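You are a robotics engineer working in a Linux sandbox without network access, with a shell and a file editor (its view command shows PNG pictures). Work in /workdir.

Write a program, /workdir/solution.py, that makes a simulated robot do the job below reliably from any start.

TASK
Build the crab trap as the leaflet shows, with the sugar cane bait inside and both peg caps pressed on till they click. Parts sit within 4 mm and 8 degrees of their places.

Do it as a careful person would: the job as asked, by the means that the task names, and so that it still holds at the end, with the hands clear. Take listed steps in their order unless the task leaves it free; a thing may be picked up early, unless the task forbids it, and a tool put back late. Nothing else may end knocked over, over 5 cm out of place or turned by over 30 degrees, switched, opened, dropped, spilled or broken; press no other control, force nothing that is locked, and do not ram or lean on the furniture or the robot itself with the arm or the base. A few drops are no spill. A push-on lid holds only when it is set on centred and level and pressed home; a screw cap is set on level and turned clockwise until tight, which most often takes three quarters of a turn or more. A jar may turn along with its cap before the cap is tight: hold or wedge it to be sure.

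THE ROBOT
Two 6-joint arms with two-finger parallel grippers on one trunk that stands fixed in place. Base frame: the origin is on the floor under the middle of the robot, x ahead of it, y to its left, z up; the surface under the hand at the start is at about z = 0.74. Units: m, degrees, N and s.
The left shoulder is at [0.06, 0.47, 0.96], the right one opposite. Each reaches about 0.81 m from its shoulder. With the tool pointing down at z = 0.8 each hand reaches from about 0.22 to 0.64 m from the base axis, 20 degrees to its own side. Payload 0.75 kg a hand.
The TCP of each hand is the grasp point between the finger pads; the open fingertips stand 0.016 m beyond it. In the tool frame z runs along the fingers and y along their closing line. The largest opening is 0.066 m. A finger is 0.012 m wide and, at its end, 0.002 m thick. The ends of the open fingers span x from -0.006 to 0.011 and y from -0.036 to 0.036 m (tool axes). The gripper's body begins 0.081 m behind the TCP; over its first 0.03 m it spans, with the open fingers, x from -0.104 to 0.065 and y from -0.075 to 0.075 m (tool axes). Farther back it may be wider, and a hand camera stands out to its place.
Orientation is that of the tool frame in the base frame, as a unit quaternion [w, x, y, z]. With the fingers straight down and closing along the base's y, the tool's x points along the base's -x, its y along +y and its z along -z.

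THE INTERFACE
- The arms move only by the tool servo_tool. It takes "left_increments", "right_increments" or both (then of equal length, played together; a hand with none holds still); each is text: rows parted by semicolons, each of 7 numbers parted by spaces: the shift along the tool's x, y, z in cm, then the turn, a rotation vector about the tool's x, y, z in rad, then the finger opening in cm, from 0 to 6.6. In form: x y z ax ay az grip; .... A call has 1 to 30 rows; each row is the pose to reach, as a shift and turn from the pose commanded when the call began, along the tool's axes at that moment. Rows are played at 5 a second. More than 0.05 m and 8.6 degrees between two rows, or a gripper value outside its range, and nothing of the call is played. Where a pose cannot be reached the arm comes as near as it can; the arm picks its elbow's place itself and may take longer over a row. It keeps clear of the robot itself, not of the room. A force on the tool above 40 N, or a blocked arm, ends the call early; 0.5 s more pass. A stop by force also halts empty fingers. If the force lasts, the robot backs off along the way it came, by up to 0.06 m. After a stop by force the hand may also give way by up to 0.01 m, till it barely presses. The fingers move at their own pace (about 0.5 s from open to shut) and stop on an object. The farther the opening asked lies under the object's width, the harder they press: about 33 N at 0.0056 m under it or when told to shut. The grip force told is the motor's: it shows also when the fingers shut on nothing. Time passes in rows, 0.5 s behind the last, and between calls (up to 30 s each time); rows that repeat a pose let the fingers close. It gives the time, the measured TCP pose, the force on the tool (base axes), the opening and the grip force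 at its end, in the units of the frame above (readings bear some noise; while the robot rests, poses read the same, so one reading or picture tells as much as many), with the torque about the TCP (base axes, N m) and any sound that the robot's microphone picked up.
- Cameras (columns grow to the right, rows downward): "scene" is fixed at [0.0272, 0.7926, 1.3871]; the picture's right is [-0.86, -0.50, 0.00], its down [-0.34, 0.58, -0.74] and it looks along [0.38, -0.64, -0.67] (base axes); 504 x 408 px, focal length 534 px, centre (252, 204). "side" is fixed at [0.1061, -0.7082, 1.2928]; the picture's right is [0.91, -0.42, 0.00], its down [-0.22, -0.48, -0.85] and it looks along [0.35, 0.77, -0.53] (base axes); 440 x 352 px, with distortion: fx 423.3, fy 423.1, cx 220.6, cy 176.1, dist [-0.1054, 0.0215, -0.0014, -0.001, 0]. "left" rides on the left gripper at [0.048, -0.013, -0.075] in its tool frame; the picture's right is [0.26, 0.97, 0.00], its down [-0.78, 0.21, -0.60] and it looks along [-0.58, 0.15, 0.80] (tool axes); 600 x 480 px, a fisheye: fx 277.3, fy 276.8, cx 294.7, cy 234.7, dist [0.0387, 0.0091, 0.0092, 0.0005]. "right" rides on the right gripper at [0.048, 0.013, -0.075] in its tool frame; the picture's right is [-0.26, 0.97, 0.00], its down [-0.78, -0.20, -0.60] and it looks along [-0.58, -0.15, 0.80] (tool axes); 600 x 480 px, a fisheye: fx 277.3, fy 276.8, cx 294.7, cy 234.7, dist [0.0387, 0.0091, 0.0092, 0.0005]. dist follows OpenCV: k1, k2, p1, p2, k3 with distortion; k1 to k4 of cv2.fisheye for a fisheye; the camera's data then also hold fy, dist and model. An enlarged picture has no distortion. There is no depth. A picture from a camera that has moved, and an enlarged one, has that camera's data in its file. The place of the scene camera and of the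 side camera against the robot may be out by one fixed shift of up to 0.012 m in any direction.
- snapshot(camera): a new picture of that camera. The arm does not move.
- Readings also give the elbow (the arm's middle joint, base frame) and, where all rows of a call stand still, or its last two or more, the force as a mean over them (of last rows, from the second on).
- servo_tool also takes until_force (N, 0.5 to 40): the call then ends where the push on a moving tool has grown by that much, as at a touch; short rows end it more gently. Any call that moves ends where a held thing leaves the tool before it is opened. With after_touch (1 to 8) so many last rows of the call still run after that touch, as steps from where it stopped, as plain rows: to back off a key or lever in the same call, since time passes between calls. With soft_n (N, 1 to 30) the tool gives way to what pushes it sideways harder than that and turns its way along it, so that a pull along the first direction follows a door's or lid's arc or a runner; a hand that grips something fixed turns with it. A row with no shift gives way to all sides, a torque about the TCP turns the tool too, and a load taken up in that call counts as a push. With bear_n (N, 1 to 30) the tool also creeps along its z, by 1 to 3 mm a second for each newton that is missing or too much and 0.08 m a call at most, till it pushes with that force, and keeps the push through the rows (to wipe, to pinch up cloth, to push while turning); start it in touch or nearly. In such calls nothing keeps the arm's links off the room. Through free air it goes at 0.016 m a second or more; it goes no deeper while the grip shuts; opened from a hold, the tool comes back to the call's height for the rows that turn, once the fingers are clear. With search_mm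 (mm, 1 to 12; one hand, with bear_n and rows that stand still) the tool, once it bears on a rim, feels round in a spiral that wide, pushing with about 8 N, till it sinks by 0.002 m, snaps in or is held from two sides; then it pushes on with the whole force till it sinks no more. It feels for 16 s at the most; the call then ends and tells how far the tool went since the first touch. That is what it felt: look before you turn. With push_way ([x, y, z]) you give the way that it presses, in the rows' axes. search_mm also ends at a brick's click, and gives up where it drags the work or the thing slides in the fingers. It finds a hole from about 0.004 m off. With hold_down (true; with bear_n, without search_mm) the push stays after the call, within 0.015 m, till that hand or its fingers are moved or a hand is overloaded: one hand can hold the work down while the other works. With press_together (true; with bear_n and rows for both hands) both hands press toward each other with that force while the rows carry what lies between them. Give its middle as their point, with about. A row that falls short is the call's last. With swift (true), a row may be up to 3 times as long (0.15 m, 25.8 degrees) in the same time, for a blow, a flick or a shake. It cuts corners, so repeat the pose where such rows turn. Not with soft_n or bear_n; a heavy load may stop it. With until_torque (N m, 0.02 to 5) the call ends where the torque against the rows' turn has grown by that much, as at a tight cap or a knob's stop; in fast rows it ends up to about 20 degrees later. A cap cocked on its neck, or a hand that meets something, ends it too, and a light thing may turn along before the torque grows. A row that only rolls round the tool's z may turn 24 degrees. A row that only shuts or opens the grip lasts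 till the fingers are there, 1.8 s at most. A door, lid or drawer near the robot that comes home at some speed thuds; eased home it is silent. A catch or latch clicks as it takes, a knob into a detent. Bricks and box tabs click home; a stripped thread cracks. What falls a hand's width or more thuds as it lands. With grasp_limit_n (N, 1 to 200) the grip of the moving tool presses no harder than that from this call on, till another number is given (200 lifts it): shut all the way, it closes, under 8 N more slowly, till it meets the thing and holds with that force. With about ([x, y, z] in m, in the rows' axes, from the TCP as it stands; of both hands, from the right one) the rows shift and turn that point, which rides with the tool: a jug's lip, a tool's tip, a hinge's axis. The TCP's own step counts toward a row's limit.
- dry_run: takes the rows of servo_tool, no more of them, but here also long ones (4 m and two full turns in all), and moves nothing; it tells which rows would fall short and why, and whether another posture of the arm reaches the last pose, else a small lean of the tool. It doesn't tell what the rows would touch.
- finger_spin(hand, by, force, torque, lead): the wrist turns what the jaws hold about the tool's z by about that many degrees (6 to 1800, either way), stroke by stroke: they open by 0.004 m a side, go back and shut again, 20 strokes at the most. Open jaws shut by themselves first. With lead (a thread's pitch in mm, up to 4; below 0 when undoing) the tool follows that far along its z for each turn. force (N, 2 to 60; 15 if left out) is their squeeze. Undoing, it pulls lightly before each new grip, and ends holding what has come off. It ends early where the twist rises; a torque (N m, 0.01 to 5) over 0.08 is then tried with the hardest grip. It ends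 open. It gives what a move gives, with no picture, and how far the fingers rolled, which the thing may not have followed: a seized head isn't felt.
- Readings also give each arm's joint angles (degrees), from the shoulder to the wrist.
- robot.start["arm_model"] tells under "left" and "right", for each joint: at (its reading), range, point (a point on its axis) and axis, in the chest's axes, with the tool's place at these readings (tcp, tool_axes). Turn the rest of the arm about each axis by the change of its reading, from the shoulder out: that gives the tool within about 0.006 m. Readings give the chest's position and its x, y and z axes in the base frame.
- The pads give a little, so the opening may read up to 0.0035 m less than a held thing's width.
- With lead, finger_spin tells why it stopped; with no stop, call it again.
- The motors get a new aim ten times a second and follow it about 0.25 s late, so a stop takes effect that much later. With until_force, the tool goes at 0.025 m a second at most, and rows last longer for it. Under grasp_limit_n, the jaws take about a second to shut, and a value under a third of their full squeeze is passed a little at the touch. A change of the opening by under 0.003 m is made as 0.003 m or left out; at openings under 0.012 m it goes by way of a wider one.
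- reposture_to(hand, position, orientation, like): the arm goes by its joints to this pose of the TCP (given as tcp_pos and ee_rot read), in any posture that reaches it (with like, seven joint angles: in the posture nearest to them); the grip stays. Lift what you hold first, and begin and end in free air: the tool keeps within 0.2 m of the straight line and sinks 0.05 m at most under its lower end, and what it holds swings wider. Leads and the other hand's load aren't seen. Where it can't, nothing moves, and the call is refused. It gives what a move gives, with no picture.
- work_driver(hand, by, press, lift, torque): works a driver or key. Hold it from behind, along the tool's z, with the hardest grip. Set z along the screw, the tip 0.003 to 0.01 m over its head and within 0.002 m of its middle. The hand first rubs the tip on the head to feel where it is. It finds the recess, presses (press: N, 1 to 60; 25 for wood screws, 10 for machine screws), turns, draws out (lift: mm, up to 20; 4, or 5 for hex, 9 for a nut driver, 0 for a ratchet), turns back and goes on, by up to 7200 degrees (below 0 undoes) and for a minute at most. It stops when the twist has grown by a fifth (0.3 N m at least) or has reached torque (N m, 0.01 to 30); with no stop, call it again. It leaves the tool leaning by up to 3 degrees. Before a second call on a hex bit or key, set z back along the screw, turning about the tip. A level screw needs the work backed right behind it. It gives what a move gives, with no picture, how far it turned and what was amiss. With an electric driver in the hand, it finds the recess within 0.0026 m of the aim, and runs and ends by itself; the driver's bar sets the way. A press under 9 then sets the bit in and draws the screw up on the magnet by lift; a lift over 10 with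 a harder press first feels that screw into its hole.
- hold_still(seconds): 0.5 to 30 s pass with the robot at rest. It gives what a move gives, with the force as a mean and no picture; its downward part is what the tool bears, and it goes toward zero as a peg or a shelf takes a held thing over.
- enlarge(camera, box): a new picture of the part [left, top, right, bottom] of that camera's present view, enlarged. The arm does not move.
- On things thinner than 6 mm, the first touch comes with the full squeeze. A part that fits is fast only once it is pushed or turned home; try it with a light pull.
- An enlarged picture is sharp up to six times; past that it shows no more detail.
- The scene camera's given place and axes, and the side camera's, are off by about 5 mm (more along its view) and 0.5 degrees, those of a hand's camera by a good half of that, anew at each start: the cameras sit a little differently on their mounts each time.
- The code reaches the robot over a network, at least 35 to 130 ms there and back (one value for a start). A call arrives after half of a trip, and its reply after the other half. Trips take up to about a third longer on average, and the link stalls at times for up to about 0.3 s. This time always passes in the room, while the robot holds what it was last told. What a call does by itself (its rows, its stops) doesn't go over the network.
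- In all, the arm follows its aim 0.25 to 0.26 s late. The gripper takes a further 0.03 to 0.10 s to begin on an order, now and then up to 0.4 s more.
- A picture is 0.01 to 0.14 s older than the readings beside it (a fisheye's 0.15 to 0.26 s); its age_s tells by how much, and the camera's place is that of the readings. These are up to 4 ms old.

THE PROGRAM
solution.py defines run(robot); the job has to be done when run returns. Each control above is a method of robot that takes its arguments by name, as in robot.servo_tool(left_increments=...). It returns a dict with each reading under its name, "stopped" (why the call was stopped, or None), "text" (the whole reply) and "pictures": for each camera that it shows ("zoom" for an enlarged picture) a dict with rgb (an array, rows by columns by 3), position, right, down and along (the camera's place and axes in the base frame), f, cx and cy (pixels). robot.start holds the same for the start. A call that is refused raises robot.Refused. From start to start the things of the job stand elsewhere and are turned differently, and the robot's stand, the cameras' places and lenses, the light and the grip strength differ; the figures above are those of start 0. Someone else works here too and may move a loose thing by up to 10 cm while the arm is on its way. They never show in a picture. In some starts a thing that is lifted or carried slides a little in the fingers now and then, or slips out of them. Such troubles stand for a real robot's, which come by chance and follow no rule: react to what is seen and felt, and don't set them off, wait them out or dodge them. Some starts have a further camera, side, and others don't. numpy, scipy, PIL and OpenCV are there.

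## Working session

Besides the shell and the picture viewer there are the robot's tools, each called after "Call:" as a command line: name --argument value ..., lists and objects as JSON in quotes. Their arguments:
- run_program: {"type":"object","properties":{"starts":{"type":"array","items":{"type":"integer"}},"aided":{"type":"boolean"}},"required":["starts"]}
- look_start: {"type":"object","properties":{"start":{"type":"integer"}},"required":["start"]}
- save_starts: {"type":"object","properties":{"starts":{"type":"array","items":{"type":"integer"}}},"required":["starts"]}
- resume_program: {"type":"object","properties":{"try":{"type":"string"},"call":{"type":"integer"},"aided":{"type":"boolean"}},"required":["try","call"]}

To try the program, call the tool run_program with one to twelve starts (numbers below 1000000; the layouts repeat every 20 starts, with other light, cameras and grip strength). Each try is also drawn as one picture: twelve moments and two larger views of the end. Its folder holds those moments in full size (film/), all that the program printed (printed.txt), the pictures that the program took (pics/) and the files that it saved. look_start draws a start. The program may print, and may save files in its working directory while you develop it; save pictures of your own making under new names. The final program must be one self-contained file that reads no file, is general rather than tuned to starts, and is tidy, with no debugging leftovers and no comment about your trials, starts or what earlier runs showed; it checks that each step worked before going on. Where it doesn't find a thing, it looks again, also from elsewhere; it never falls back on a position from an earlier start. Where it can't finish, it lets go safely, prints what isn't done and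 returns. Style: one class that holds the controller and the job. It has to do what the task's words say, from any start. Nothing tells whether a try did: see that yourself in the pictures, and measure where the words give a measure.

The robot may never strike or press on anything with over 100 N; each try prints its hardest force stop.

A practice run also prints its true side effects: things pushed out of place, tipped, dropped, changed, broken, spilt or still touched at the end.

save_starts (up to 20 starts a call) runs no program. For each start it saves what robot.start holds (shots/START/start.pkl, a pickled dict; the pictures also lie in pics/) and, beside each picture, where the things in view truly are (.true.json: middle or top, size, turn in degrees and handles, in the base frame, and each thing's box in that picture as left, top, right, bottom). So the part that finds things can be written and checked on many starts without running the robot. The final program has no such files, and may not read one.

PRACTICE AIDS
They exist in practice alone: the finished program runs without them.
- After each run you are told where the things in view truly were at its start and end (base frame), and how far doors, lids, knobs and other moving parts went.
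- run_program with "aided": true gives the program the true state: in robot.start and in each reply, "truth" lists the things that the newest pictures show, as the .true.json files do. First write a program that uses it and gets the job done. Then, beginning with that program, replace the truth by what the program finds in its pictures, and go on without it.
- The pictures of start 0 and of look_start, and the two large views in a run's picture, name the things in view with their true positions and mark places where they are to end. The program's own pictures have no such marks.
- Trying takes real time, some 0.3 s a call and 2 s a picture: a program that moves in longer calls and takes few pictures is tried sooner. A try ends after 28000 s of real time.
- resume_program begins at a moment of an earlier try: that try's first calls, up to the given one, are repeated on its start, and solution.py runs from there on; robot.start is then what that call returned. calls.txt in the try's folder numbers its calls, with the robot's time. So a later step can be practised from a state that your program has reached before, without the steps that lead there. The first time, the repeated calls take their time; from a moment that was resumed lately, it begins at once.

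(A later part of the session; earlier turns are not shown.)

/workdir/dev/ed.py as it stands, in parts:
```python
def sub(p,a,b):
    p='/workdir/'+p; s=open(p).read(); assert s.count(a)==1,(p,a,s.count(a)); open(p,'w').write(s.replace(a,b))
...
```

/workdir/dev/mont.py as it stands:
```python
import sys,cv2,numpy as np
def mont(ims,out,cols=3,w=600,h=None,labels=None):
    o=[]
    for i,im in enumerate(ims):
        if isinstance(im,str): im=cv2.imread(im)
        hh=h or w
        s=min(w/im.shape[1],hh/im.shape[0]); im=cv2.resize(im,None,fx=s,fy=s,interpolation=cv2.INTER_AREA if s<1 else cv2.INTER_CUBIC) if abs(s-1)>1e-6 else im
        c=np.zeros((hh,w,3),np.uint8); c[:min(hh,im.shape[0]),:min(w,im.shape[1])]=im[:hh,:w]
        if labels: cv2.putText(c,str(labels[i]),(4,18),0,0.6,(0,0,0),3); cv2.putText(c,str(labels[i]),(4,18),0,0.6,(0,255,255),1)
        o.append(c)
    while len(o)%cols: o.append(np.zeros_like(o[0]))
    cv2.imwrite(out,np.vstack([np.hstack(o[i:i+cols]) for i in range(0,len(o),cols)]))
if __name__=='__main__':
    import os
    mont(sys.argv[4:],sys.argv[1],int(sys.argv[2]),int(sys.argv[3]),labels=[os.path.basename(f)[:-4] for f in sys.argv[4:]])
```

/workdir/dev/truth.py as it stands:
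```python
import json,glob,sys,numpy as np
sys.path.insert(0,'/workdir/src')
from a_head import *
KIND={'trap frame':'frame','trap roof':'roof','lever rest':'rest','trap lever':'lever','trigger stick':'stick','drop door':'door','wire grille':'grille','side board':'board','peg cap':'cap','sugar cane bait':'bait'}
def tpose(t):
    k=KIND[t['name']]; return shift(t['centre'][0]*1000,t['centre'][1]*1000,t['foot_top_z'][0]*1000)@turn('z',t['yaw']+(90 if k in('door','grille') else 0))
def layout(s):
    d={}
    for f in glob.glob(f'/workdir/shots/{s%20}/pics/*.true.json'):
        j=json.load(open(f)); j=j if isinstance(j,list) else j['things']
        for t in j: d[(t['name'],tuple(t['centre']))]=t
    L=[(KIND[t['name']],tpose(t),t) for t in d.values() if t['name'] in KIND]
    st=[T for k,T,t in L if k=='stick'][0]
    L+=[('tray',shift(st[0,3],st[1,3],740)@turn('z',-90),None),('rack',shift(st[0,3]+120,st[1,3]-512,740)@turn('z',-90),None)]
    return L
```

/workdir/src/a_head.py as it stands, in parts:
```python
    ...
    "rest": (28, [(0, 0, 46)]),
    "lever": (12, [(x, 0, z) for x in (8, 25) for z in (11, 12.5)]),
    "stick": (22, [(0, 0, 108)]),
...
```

View /workdir/runs/026_start3/pics/000_scene.png

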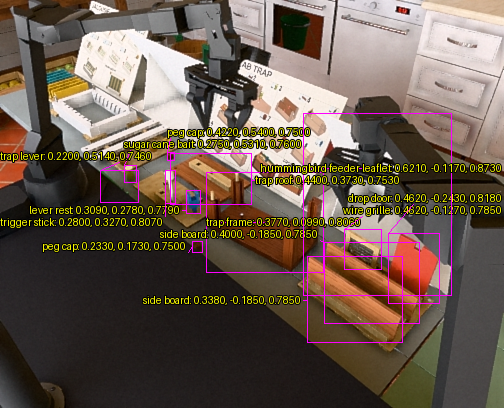

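```bash
cd /workdir && python3 - <<'E'
import sys; sys.path.insert(0,'dev')
from ed import *
sub('src/a_head.py','"lever": (12, [(x, 0, z) for x in (8, 25) for z in (11, 12.5)]),','"lever": (12, [(8, 0, 11), (8, 0, 12.5), (25, 0, 11), (25, 0, 12.5), (45, 0, 14)]),')
E
python3 dev/t_plan.py 3 12 & python3 dev/t_plan.py 16 17; wait; dev/mk.sh dev/m7.py; cat dev/s.sh dev/L.sh dev/sum.py
```

```text
16 7s baR1 D(r7 402,-22,-7) boR2B boR3B grR1 roL2 caL4 caL4 doR6 reL2 leL4 stL3
3 12s baL1 D(l12 329,15,7) boR2B boR2B grR1 roL2 caL3 caL4 D(l8 329,87,-41) doR5 reL2 leL11 stL2
17 9s baL1 ASIDE(cap l 335,191>260,227 w21 c4) D(l14 352,21,3) boR2B boR3B grR1 roL2 caL3 caL3 doR6 reL1 leL2 stL2
12 7s baL1 D(l8 322,-1,-8) boR2A boR3B grR2 roL2 caL4 caL5 doR5 reL1 leL3 stL2
2352 solution.py
#!/bin/bash
# s.sh RUN START : short log on few lines
python3 /workdir/dev/sum.py $1 $2 | grep -v 'dragged\|SURVEY\|FOUND\|CPU\|   \[[0-9]*\] ! servo_tool  stopped' | python3 -c "
import sys,re
out=[]
for l in sys.stdin:
    l=l.strip()
    m=re.match(r'\[(\d+)\] REVIEW (\w+) \[(.*?)\]',l)
    if m:
        v=[abs(float(x)) for x in m.group(3).split()]
        if max(v[:3])<10 and max(v[3:])<.3: continue
    l=re.sub(r'ROUTE (\d+) .*',r'R\1',l); l=re.sub(r'the commanded pose.*','',l)
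    if l.startswith('=='): out.append('\n')
    out.append(l[:${3:-130}]+' |')
print(' '.join(out))
"
#!/bin/bash
# L.sh RUN START A B : raw log lines of calls A..B
grep -v '^$' /workdir/runs/$1_start$2/printed.txt | sed 's/  */ /g' | awk -F'[][]' -v a=$3 -v b=$4 '$2>=a && $2<=b' | cut -c1-${5:-200}
import sys,re,glob
"""sum.py RUN [START]: one line a part, and what was unusual"""
for d in sorted(glob.glob('/workdir/runs/%s_start%s'%(sys.argv[1],sys.argv[2] if len(sys.argv)>2 else '*'))):
    print('==',d.split('/')[-1]); L=[l.rstrip() for l in open(d+'/printed.txt') if l.strip()]; line=''; rubs=0; slid=''; tb=False
    def flush():
        global line,rubs
        if line: print(line)
        line=''; rubs=0
    for l in L:
        n=l.split(']')[0][1:]; b=l.split('] ',1)[-1].strip()
        if l.startswith('Traceback'): tb=True
        if tb: flush(); print(l[:160]); continue
        if b.startswith('rub'): rubs+=1; continue
        if rubs: line+=' r%d'%rubs; rubs=0
        if b.startswith('WAY'): flush(); line='%s %s'%(n,' '.join(b.split()[1:4]).replace('left ','l').replace('right ','r')); slid=''
        elif b.startswith('LOOK'):
            m=re.search(r'slid \[(.*?)\]',b)
            if m:
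                v=[float(x) for x in m.group(1).split()]; slid=' slid[%s]'%m.group(1) if max(map(abs,v))>3 else ''
            m=re.search(r'(trap|frame) \d+ (0\.[0-5]\d)\S*',b)
            if m and 'trap' in m.group(0): line+=' {%s %s}'%(n,m.group(0))
        elif b.startswith('press'): line+=' p'+b.split()[1]
        elif b.startswith('PLACED'):
            m=re.match(r'PLACED \w+ (\w+) \[(.*?)\]( err \[.*?\])?',b); v=[abs(float(x)) for x in m.group(2).split()]
            line+=slid+' ok'+('' if m.group(1)=='True' else '(%s)'%m.group(1))+(' [%s]'%m.group(2) if max(v)>2 else '')
            if m.group(3) and max(abs(float(x)) for x in m.group(3)[6:-1].split())>2: line+=m.group(3)
        elif b.startswith('took'):
            if max(abs(float(x)) for x in b[6:-1].split())>2.5: line+=' '+b
        elif b.startswith('off'): pass
        elif b.startswith('! servo_tool snap'): line+=' snap'
        else: flush(); print('  ',l[:170])
    flush()
```

Call:
run_program --starts '[83,84,86,96]' --aided true

```text
start 83: the program ran to its end; ended at 668 s after 478 calls; force stops 0; side effects: none; picture: runs/027_start83/film.png
truly, at the start (base frame, m): trap frame middle [0.377, 0.099, 0.806], turned -81.0 degrees; sugar cane bait middle [0.275, 0.531, 0.76], turned 87.0 degrees; side board middle [0.338, -0.185, 0.785], turned -90.0 degrees; side board middle [0.4, -0.185, 0.785], turned -90.0 degrees; wire grille middle [0.462, -0.127, 0.785], turned 0.0 degrees; trap roof middle [0.44, 0.373, 0.753], turned -90.0 degrees; drop door middle [0.462, -0.243, 0.818], turned 0.0 degrees; lever rest middle [0.309, 0.278, 0.779], turned 69.0 degrees; trap lever middle [0.22, 0.514, 0.746], turned 86.0 degrees; trigger stick middle [0.28, 0.327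, 0.807], turned -90.0 degrees; peg cap middle [0.422, 0.54, 0.75], turned -176.0 degrees; peg cap middle [0.233, 0.173, 0.75], turned 64.0 degrees; hummingbird feeder leaflet middle [0.621, -0.117, 0.873], turned 90.0 degrees; crab trap leaflet middle [0.619, 0.307, 0.873], turned -90.0 degrees
truly, at the end (base frame, m): trap frame middle [0.339, 0.041, 0.806], turned -17.0 degrees; sugar cane bait middle [0.279, 0.059, 0.776], turned -24.0 degrees; side board middle [0.326, -0.004, 0.793], turned 163.0 degrees; side board middle [0.353, 0.086, 0.793], turned -17.0 degrees; wire grille middle [0.232, 0.073, 0.793], turned -17.0 degrees; trap roof middle [0.327, 0.044, 0.844], turned -17.0 degrees; drop door middle [0.447, 0.008, 0.826], turned -17.0 degrees; lever rest middle [0.339, 0.041, 0.868], turned 163.0 degrees; trap lever middle [0.369, 0.032, 0.888], turned -16.0 degrees; trigger stick middle [0.281, 0.058, 0.855], turned -104.0 degrees; peg cap middle [0.219, 0.028, 0.851], turned 6.0 degrees; peg cap middle [0.246, 0.118, 0.851], turned 154.0 degrees; mainsail middle [0.516, -0.577, 0.851], turned 90.0 degrees; brass thumb nut middle [0.297, 0.6, 0.757], turned -90.0 degrees; brass thumb nut middle [0.35, 0.6, 0.757], turned -90.0 degrees; brass thumb nut middle [0.403, 0.6, 0.757], turned -90.0 degrees

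start 84: the program ran to its end; ended at 643 s after 488 calls; force stops 0; side effects: none; picture: runs/027_start84/film.png
truly, at the start (base frame, m): trap frame middle [0.432, 0.103, 0.806], turned -83.0 degrees; sugar cane bait middle [0.318, 0.135, 0.76], turned 58.0 degrees; side board middle [0.338, -0.185, 0.785], turned -90.0 degrees; side board middle [0.4, -0.185, 0.785], turned -90.0 degrees; wire grille middle [0.462, -0.127, 0.785], turned 0.0 degrees; trap roof middle [0.44, 0.373, 0.753], turned -90.0 degrees; drop door middle [0.462, -0.243, 0.818], turned 0.0 degrees; lever rest middle [0.211, 0.404, 0.771], turned -47.0 degrees; trap lever middle [0.336, 0.369, 0.764], turned -90.0 degrees; trigger stick middle [0.28, 0.327, 0.807], turned -90.0 degrees; peg cap middle [0.243, 0.282, 0.75], turned 7.0 degrees; peg cap middle [0.228, 0.188, 0.75], turned 57.0 degrees; hummingbird feeder leaflet middle [0.621, -0.117, 0.873], turned 90.0 degrees; crab trap leaflet middle [0.619, 0.307, 0.873], turned -90.0 degrees
truly, at the end (base frame, m): trap frame middle [0.32, 0.014, 0.806], turned 8.0 degrees; sugar cane bait middle [0.258, 0.006, 0.776], turned 161.0 degrees; side board middle [0.325, -0.032, 0.793], turned -172.0 degrees; side board middle [0.312, 0.06, 0.793], turned 8.0 degrees; wire grille middle [0.209, -0.002, 0.793], turned 8.0 degrees; trap roof middle [0.306, 0.013, 0.844], turned 8.0 degrees; drop door middle [0.43, 0.03, 0.826], turned 8.0 degrees; lever rest middle [0.32, 0.014, 0.868], turned 8.0 degrees; trap lever middle [0.349, 0.019, 0.888], turned 8.0 degrees; trigger stick middle [0.257, 0.006, 0.856], turned -86.0 degrees; peg cap middle [0.202, 0.045, 0.851], turned 157.0 degrees; peg cap middle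 [0.215, -0.048, 0.851], turned 165.0 degrees; mainsail middle [0.517, -0.577, 0.851], turned 90.0 degrees; brass thumb nut middle [0.297, 0.6, 0.757], turned -90.0 degrees; brass thumb nut middle [0.35, 0.6, 0.757], turned -90.0 degrees; brass thumb nut middle [0.403, 0.6, 0.757], turned -90.0 degrees

start 86: the program ran to its end; ended at 360 s after 238 calls; force stops 0; side effects: none; picture: runs/027_start86/film.png
truly, at the start (base frame, m): trap frame middle [0.509, 0.132, 0.806], turned -95.0 degrees; sugar cane bait middle [0.359, 0.235, 0.76], turned -106.0 degrees; side board middle [0.438, -0.135, 0.785], turned -90.0 degrees; side board middle [0.5, -0.135, 0.785], turned -90.0 degrees; wire grille middle [0.562, -0.077, 0.785], turned 0.0 degrees; trap roof middle [0.532, 0.491, 0.753], turned 96.0 degrees; drop door middle [0.562, -0.193, 0.818], turned 0.0 degrees; lever rest middle [0.327, 0.472, 0.771], turned -169.0 degrees; trap lever middle [0.436, 0.419, 0.764], turned -90.0 degrees; trigger stick middle [0.38, 0.377, 0.807], turned -90.0 degrees; peg cap middle [0.319, 0.284, 0.75], turned -57.0 degrees; peg cap middle [0.356, 0.582, 0.75], turned 40.0 degrees; crab trap leaflet middle [0.719, 0.357, 0.873], turned -90.0 degrees
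truly, at the end (base frame, m): trap frame middle [0.33, -0.082, 0.806], turned -92.0 degrees; sugar cane bait middle [0.333, -0.02, 0.776], turned -161.0 degrees; side board middle [0.283, -0.08, 0.793], turned -92.0 degrees; side board middle [0.377, -0.084, 0.793], turned 87.0 degrees; wire grille middle [0.334, 0.03, 0.793], turned -92.0 degrees; trap roof middle [0.532, 0.491, 0.753], turned 96.0 degrees; drop door middle [0.562, -0.193, 0.818], turned 0.0 degrees; lever rest middle [0.327, 0.472, 0.771], turned -169.0 degrees; trap lever middle [0.436, 0.419, 0.764], turned -90.0 degrees; trigger stick middle [0.38, 0.377, 0.807], turned -90.0 degrees; peg cap middle [0.319, 0.284, 0.75], turned -57.0 degrees; peg cap middle [0.356, 0.582, 0.75], turned 40.0 degrees; mainsail middle [0.616, -0.527, 0.851], turned 90.0 degrees; brass thumb nut middle [0.397, 0.65, 0.757], turned -90.0 degrees; brass thumb nut middle [0.45, 0.65, 0.757], turned -90.0 degrees; brass thumb nut middle [0.503, 0.65, 0.757], turned -90.0 degrees

start 96: the program ran to its end; ended at 552 s after 410 calls; force stops 0; side effects: none; picture: runs/027_start96/film.png
truly, at the start (base frame, m): trap frame middle [0.474, -0.082, 0.806], turned 9.0 degrees; sugar cane bait middle [0.358, 0.031, 0.76], turned 81.0 degrees; side board middle [0.438, -0.285, 0.785], turned -90.0 degrees; side board middle [0.5, -0.285, 0.785], turned -90.0 degrees; wire grille middle [0.562, -0.227, 0.785], turned 0.0 degrees; trap roof middle [0.54, 0.273, 0.753], turned -90.0 degrees; drop door middle [0.562, -0.343, 0.818], turned 0.0 degrees; lever rest middle [0.305, 0.358, 0.771], turned 27.0 degrees; trap lever middle [0.428, 0.115, 0.746], turned -9.0 degrees; trigger stick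 middle [0.38, 0.227, 0.807], turned -90.0 degrees; peg cap middle [0.343, 0.287, 0.75], turned -21.0 degrees; peg cap middle [0.517, 0.059, 0.75], turned 73.0 degrees; crab trap leaflet middle [0.719, 0.207, 0.873], turned -90.0 degrees
truly, at the end (base frame, m): trap frame middle [0.399, -0.028, 0.806], turned -8.0 degrees; sugar cane bait middle [0.337, -0.02, 0.776], turned -64.0 degrees; side board middle [0.393, -0.075, 0.793], turned -8.0 degrees; side board middle [0.405, 0.018, 0.793], turned -8.0 degrees; wire grille middle [0.288, -0.012, 0.793], turned -8.0 degrees; trap roof middle [0.386, -0.026, 0.844], turned -8.0 degrees; drop door middle [0.509, -0.044, 0.826], turned -8.0 degrees; lever rest middle [0.399, -0.028, 0.868], turned -8.0 degrees; trap lever middle [0.43, -0.033, 0.888], turned -9.0 degrees; trigger stick middle [0.336, -0.018, 0.855], turned -32.0 degrees; peg cap middle [0.294, 0.033, 0.851], turned 41.0 degrees; peg cap middle [0.282, -0.06, 0.851], turned 87.0 degrees; brass thumb nut middle [0.397, 0.5, 0.757], turned -90.0 degrees; brass thumb nut middle [0.45, 0.5, 0.757], turned -90.0 degrees; cover batten middle [0.472, 0.572, 0.763], turned 0.0 degrees; brass thumb nut middle [0.503, 0.5, 0.757], turned -90.0 degrees
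```

```bash
cd /workdir && dev/s.sh 027 '*' 150
```

```text
(no output)
```

```bash
cd /workdir && for s in 83 84 86 96; do dev/s.sh 027 $s 150; done; ls runs/027_start86 | head -5
```

```text
 == 027_start83 | 15 bait l1 took [-0.1 0.4 -0.4 -0.2 -0.1 -4.1] r6 ok | [42] R12 | [53] R11 | 72 board r2 r5 r7 ok | 113 board r2 r6 r5 ok | 153 grille r1 r7 r8 ok | 194 roof l2 | [197] REVIEW roof [-10.3 -63.8 -0.1 0 0 -0.1] 1.03 | [197] TROUBLE the roof stands otherwise than it seemed | 199 roof l2 r7 ok | 233 cap l3 r8 snap p6 ok | 262 cap l4 {264 trap 141 0.58/1.0/3} r8 p6 snap p12 ok | [291] R8 | [305] R5 | [318] R1 | 318 door r5 r6 ok | 347 rest l2 {352 trap 158 0.59/1.0/1} r7 ok | [374] ASIDE lever left [436.7 389.6] 16.03 | {386 trap 31 0.53/1.0/1} | 390 lever l2 r7 r3 ok | 426 stick l2 {429 trap 124 0.56/1.0/2} {431 trap 75 0.45/1.0/2!!} r8 r8 ok | [477] FINAL | The crab trap is built. |

 == 027_start84 | 15 bait l1 r6 ok | [44] R15 | [67] R1 | 67 board r1 r8 r5 ok | 109 board r2 r4 r8 r16 r16 | [178] TROUBLE the board does not go home | r6 r5 ok | 219 grille r1 r7 r7 ok | 260 roof l2 {270 trap 477 0.59/0.6/4} {273 trap 430 0.59/0.7/0} r6 {284 trap 335 0.57/0.7/1} {287 trap 324 0.58/0.7/1} ok | 293 cap l4 {296 trap 157 0.57/1.0/4} r7 p6 p12 snap p18 ok | 322 cap l4 r6 p6 snap p12 ok | 349 door r7 r7 ok | 379 rest l6 r7 ok | 408 lever l2 r6 r3 ok | 444 stick l2 r7 r6 ok | [487] FINAL | The crab trap is built. |

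 == 027_start86 | 13 bait l1 r8 ok | [40] R20 | 70 board r1 r6 r7 r7 ok | 122 board r3 r4 r5 ok | [162] R12 | [169] REVIEW roof [-2.7 18 0 0 0 0] 0.77 | 183 grille r7 r7 r8 ok | [233] TROUBLE there is no place for the frame within reach | [235] TROUBLE there is no place for the frame within reach | [237] TROUBLE there is no place for the frame within reach | [237] TROUBLE there is no place for the frame within reach | [237] TROUBLE there is no place for the frame within reach | [237] TROUBLE there is no place for the frame within reach | [237] TROUBLE there is no place for the frame within reach | [237] TROUBLE there is no place for the frame within reach | Stopped, because there is no place for the frame within reach. Not fitted: roof, cap, cap, door, rest, lever, stick. |

 == 027_start96 | 12 bait r2 took [0.1 -1.1 -1 -0.1 -0.1 -5.5] r7 ok | [38] R7 | 53 board r2 r6 r7 ok | 95 board r3 r6 r7 ok | 137 grille r1 r6 r9 ok | 178 roof l2 r6 ok | 212 cap l4 | [217] REVIEW cap [-23.3 -90.8 0 0 0 0] 0.95 | [217] TROUBLE the cap stands otherwise than it seemed | 219 cap l3 took [-0.1 0.2 0.1 0.1 -0.1 -5.1] r7 p6 snap p12 ok | 247 cap l4 r6 snap p6 ok | 272 door r6 r6 ok | 306 rest l2 r8 ok | 333 lever l5 r7 ok | 364 stick l3 r8 r5 ok | [409] FINAL | The crab trap is built. |
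calls.pkl
calls.txt
film
film.png
fits.pkl
```

```bash
cd /workdir && ls runs/027_start86/*.pkl; cat dev/load.py; dev/L.sh 027 86 150 240 220
```

```text
runs/027_start86/calls.pkl
runs/027_start86/fits.pkl
runs/027_start86/looks.pkl
runs/027_start86/step_0013.pkl
runs/027_start86/step_0040.pkl
runs/027_start86/step_0122.pkl
runs/027_start86/step_0162.pkl
runs/027_start86/step_0233.pkl
runs/027_start86/step_0235.pkl
runs/027_start86/step_0237.pkl
runs/027_start86/trouble_0233.pkl
runs/027_start86/trouble_0235.pkl
runs/027_start86/trouble_0237.pkl
import sys,types,glob
sys.path.insert(0,'/workdir/dev')
import numpy as np, cv2, pickle, json, time
np.set_printoptions(suppress=True,linewidth=180,precision=2)
src=''.join(open(f).read() for f in sorted(glob.glob('/workdir/src/[a-y]_*.py')))
open('/tmp/core.py','w').write(src); sys.path.insert(0,'/tmp')
from core import *
import core
from truth import layout,tpose,KIND
from mont import mont
def pic(f):
    d=json.load(open(f[:-4]+'.json')); d={k:np.array(v) if isinstance(v,list) else v for k,v in d.items()}; d['rgb']=cv2.imread(f)[...,::-1].copy(); return d
def start(s): return pickle.load(open(f'/workdir/shots/{s}/start.pkl','rb'))
def draw(b,view,z=1):
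    im=cv2.resize(np.clip(view.image*1.2,0,255).astype(np.uint8)[...,::-1],None,fx=z,fy=z,interpolation=cv2.INTER_CUBIC)
    for t in b.things:
        P,D=b.outline(view,[t],b.where(t))
        for u in project(view,apply(inverse(b.where(view.arm.camera)),P)): cv2.circle(im,tuple((((u+.5)*z-.5)*16).astype(int)),int(9*z**.5),(255,255,0),-1,cv2.LINE_AA,4)
    return im
def thaw(f):
    d,kw=pickle.load(open(f,'rb')); b=CrabTrapBuilder.__new__(CrabTrapBuilder); vars(b).update(d); [vars(a).setdefault('setbacks',[]) for a in b.arms]; return b,kw
[150] rub -0.9 [0 3.2] at [1.5 2.2 -0.2] F [2 4 1]
[151] rub -2.2 [0 -3.3] at [1.5 -1 -1.5] F [0 1 0]
[152] rub -3.5 [0 3.4] at [1.5 1.4 -6.2] F [7 11 1]
[153] LOOK r trap 299 0.78/1.0/0 frame 191 0.76/1.0/1 board 99 0.77/0.7/1 | slid [0.1 -0.8 0.6] err [-0.9 -0.2 -0.2]
[153] off [1.6 0.1 69.8 0 -0.1 -0.3]
[158] LOOK r trap 320 0.76/0.7/2 frame 224 0.75/0.7/2 roof 101 0.68/0.0/14!! board 76 0.75/0.8/2 | slid [-0.2 -0.8 0.2] err [-0.1 0 -1.2]
[158] off [-0.6 -0.1 1.7 0.2 0.4 0]
[162] LOOK r trap 690 0.79/0.8/0 frame 320 0.78/0.8/0 
[162] PLACED board True [-0.4 -0.1 0 0.1 0.1 -0.1] err [0 0 0.5] 232s
[162] ROUTE 12 [333.6 -81.3] -92.94
[164] LOOK r trap 632 0.74/0.9/0 frame 458 0.72/0.9/0 <frame 0.89/632 0.78/639> 
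[166] LOOK r trap 606 0.77/0.8/0 frame 460 0.77/0.8/2 roof 255 0.46/0.6/25!! 
[169] REVIEW roof [-2.7 18 0 0 0 0] 0.77
[169] LOOK r trap 582 0.77/0.8/0 frame 462 0.76/0.8/0 roof 271 0.31/0.6/35!! <roof 0.77/313 0.74/316> 
[169] dragged [333 28] -94 astray 3 twist 0.5 [-0.1 0.1] F [8 13 -3]
[171] LOOK r trap 579 0.77/0.8/0 frame 471 0.76/0.8/1 
[171] dragged [330 4] -93 astray 4 twist 0.5 [0.1 0.3] F [6 13 -4]
[173] LOOK r trap 597 0.75/0.9/1 frame 480 0.74/0.9/1 
[173] dragged [329 -20] -93 astray 5 twist 0.5 [0.1 0.3] F [7 12 -3]
[175] LOOK r trap 596 0.76/0.8/1 frame 481 0.75/0.8/1 roof 261 0.50/0.5/3!! 
[175] dragged [329 -44] -93 astray 5 twist 0.4 [0.3 0.3] F [6 13 -4]
[177] LOOK r trap 596 0.75/0.8/1 frame 482 0.73/0.8/4 roof 215 0.46/0.5/2!! 
[177] dragged [330 -70] -93 astray 4 twist 0.4 [0.4 0.3] F [1 7 -2]
[179] LOOK r trap 597 0.76/0.8/1 frame 488 0.75/0.8/2 roof 196 0.45/0.4/4!! 
[179] dragged [330 -79] -92 astray 5 twist 0.3 [0.7 0.3] F [5 10 -3]
[183] LOOK r trap 646 0.74/0.9/0 frame 482 0.72/0.9/1 roof 239 0.47/0.5/17!! 
[183] WAY grille right 7 grip [19 -1 72] [-0.17 0.14 -0.98]
[186] LOOK r trap 242 0.66/0.8/1 frame 146 0.55/0.8/0 roof 228 0.12/0.6/2!! 
[188] LOOK r trap 101 0.67/1.0/0 frame 55 0.55/1.0/0 roof 305 0.23/0.6/4!! 
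[192] took [-0.7 1.3 -0.1 -0.2 -0.1 -0.1]
[197] LOOK r trap 484 0.78/0.6/2 frame 234 0.71/0.7/0 roof 58 0.60/0.0/1!! grille 105 0.75/0.8/3 | slid [0.8 -0.3 0] err [0.2 0.1 -0.9]
[197] off [1.8 -0.2 122.4 -0.3 0.4 -0.3]
[199] LOOK r trap 506 0.78/0.8/1 frame 222 0.73/0.8/2 roof 56 0.59/0.0/2!! grille 105 0.73/0.8/0 | slid [0.8 -0.3 0] err [0.3 -0.4 -1.2]
[199] off [-0.3 0.4 111.7 0 0.4 -0.2]
[203] rub 1.7 [0 1] at [-0.3 0.6 3.1] F [-3 -8 1]
[204] rub 0.4 [0 -1] at [1.4 -1.9 -1.6] F [0 0 2]
[205] rub -0.9 [0 1.1] at [-0.2 1 -1] F [-6 -14 -2]
[206] rub -2.2 [0 -1.1] at [1.6 -0.4 -3.9] F [7 16 1]
[207] rub -3.5 [0 1.6] at [-0.2 0.3 -3.4] F [-2 -8 -1]
[208] rub -4.8 [0 -0.7] at [0.7 -0.5 -4.2] F [-4 -12 -2]
[209] rub -6.1 [0 0.7] at [-3 1.3 -5.5] F [2 4 3]
[210] LOOK r trap 480 0.79/0.6/1 frame 190 0.74/0.7/0 roof 43 0.63/0.0/2!! grille 105 0.75/0.8/1 | slid [0.9 -0.4 0.1] err [0.2 0.3 -1.1]
[210] off [-2.3 0.8 93.6 0.3 0.5 0]
[212] LOOK r trap 473 0.78/0.7/3 frame 180 0.73/0.7/12 roof 33 0.60/0.0/4!! grille 105 0.75/0.8/0 | slid [0.9 -0.4 0.1] err [0.3 -0.7 -0.6]
[212] off [0.1 -0.3 86.1 0.1 0 0.1]
[216] rub 1.7 [3 0] at [2.8 -0.9 1.2] F [6 16 0]
[217] rub 0.4 [-3.1 0] at [-3.3 -0.4 1.3] F [-5 -12 -1]
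[218] rub -0.9 [3.2 0] at [2.3 0.4 -1.7] F [2 7 2]
[219] rub -2.2 [-3.3 0] at [-1.7 -0.2 -2.2] F [1 3 2]
[220] rub -3.5 [3.4 0.8] at [2.4 0.5 -2.7] F [4 10 -1]
[221] rub -4.8 [-3.5 0.8] at [-1.5 0.8 -2.7] F [-2 -3 3]
[222] rub -6.1 [3.6 -0.8] at [1.4 -0.1 -3.3] F [2 4 2]
[223] rub -6.8 [-3.7 -0.8] at [-1.5 0.2 -6.5] F [0 -2 3]
[224] LOOK r trap 436 0.79/0.5/0 frame 147 0.75/0.5/0 roof 18 0.59/0.0/4!! grille 105 0.68/0.8/2 | slid [0.8 -0.2 0.6] err [1.5 -0.3 -2.3]
[224] off [-1.5 0.5 69.8 0.5 0.3 -0.1]
[229] LOOK r trap 329 0.78/0.4/1 frame 128 0.78/0.4/0 grille 92 0.81/0.9/1 | slid [0.8 0.1 0.7] err [1.3 -0.5 -0.7]
[229] off [0 -0.3 1.2 0.2 0 -0.1]
[233] LOOK r trap 690 0.76/0.4/1 frame 279 0.77/0.4/0 roof 12 0.45/1.0/0!! 
[233] PLACED grille True [-0.4 -0.5 0.1 0.2 -0.2 0] err [-0.3 -0.9 0.4] 332s
[233] TROUBLE there is no place for the frame within reach
[235] TROUBLE there is no place for the frame within reach
[237] TROUBLE there is no place for the frame within reach
[237] TROUBLE there is no place for the frame within reach
[237] TROUBLE there is no place for the frame within reach
[237] TROUBLE there is no place for the frame within reach
[237] TROUBLE there is no place for the frame within reach
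[237] TROUBLE there is no place for the frame within reach
```

View /workdir/runs/027_start86/film.png

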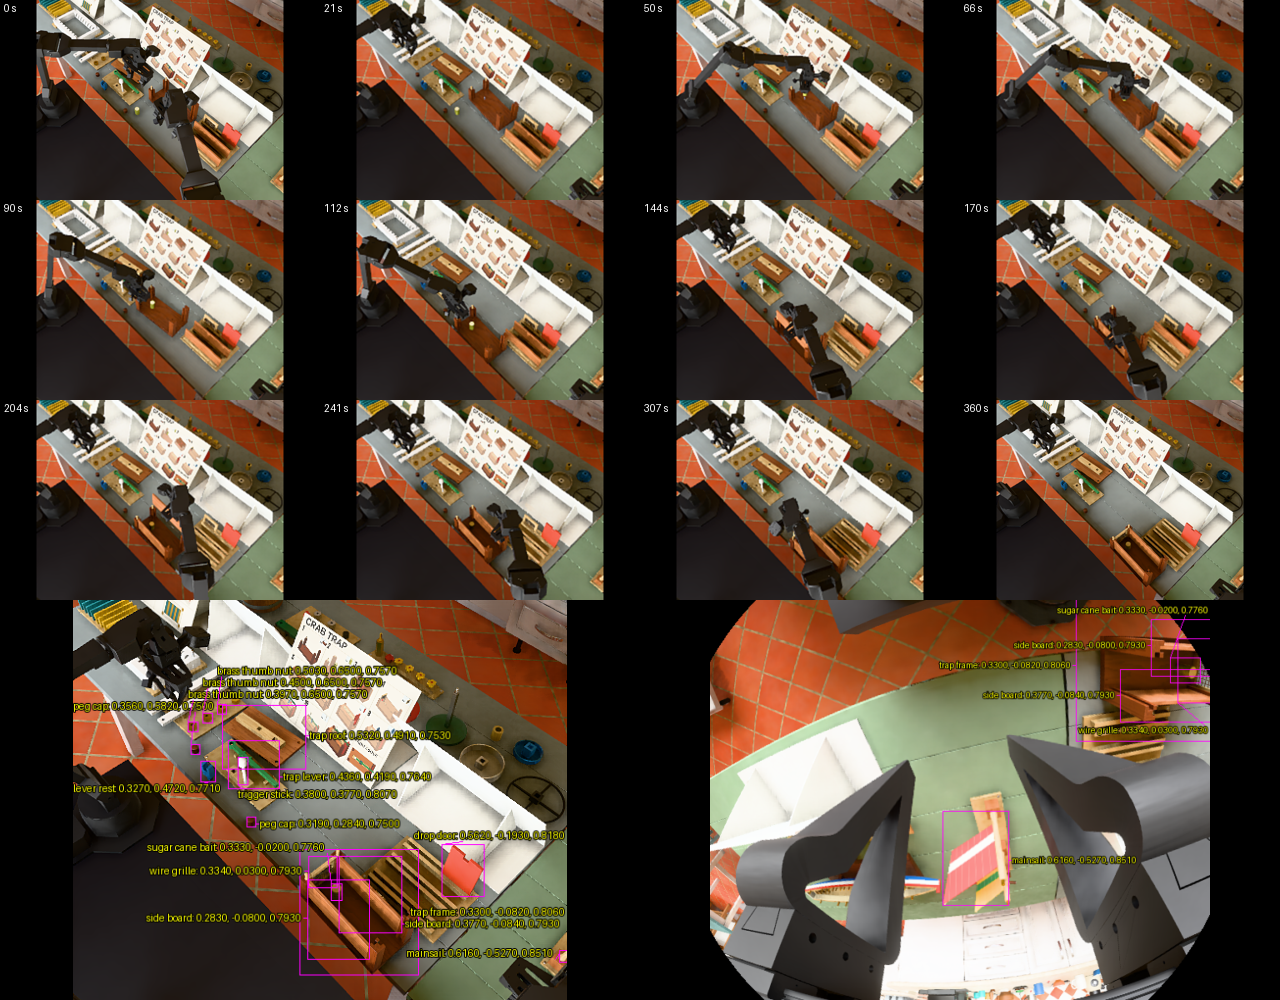

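```bash
cd /workdir && dev/L.sh 027 86 0 16 420; ls runs/027_start86/look_00[01]*; python3 dev/mont.py /tmp/m.png 2 800 $(ls runs/027_start86/look_00[01]*.jpg | head -6)
```

```text
[5] LOOK l fingers 224 0.77/1.0/5 fingers 224 0.80/1.0/1 
[5] LOOK l <tray 0.91/220 0.89/227> <frame 0.92/312 0.92/313> <lever 0.93/99 0.93/99> <stick 1.04/39 1.04/39> <rest 0.91/44 0.83/41> <bait 1.04/23 1.04/22> <cap 0.99/17 0.98/17> <cap 1.07/15 1.07/15> 
[5] SURVEY missing ['roof', 'rack', 'board', 'board', 'door', 'grille']
[7] LOOK l frame 360 0.67/0.8/4 (w 357 0.68/1) <frame 0.84/353 0.84/356> <lever 0.95/84 0.95/84> <stick 1.03/38 1.02/38> <rest 1.04/39 1.04/39> <bait 1.01/23 1.01/23> <cap 1.07/17 1.07/17> 
[7] LOOK l <rack 0.93/273 0.93/273> <board 0.97/55 0.97/55> <board 0.94/55 0.94/55> <grille 0.87/72 0.86/72> 
[7] SURVEY missing ['roof', 'door']
[10] LOOK r frame 382 0.70/0.9/19 (w 385 0.70/12) rack 460 0.68/0.7/7 (w 463 0.68/2) <frame 0.87/373 0.83/356> <board 1.01/80 1.01/80> <board 0.94/81 0.94/81> <grille 0.88/79 0.88/79> 
[10] LOOK r <roof 0.87/183 0.86/175> <door 1.01/82 1.01/82> 
[10] SURVEY missing []
[10] FOUND roof [56 625 -8] -174 tilt 0/0
[13] LOOK l frame 546 0.74/0.8/3 roof 151 0.38/0.8/5!! <frame 0.90/547 0.81/546> 
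[13] WAY bait left 1 grip [3 0 38] [0 0 -1]
[15] LOOK l frame 374 0.71/0.7/3 <bait 1.01/52 1.00/52> 
runs/027_start86/look_0005.jpg
runs/027_start86/look_0007.jpg
runs/027_start86/look_0010.jpg
runs/027_start86/look_0013.jpg
runs/027_start86/look_0015.jpg
runs/027_start86/look_0017.jpg
```

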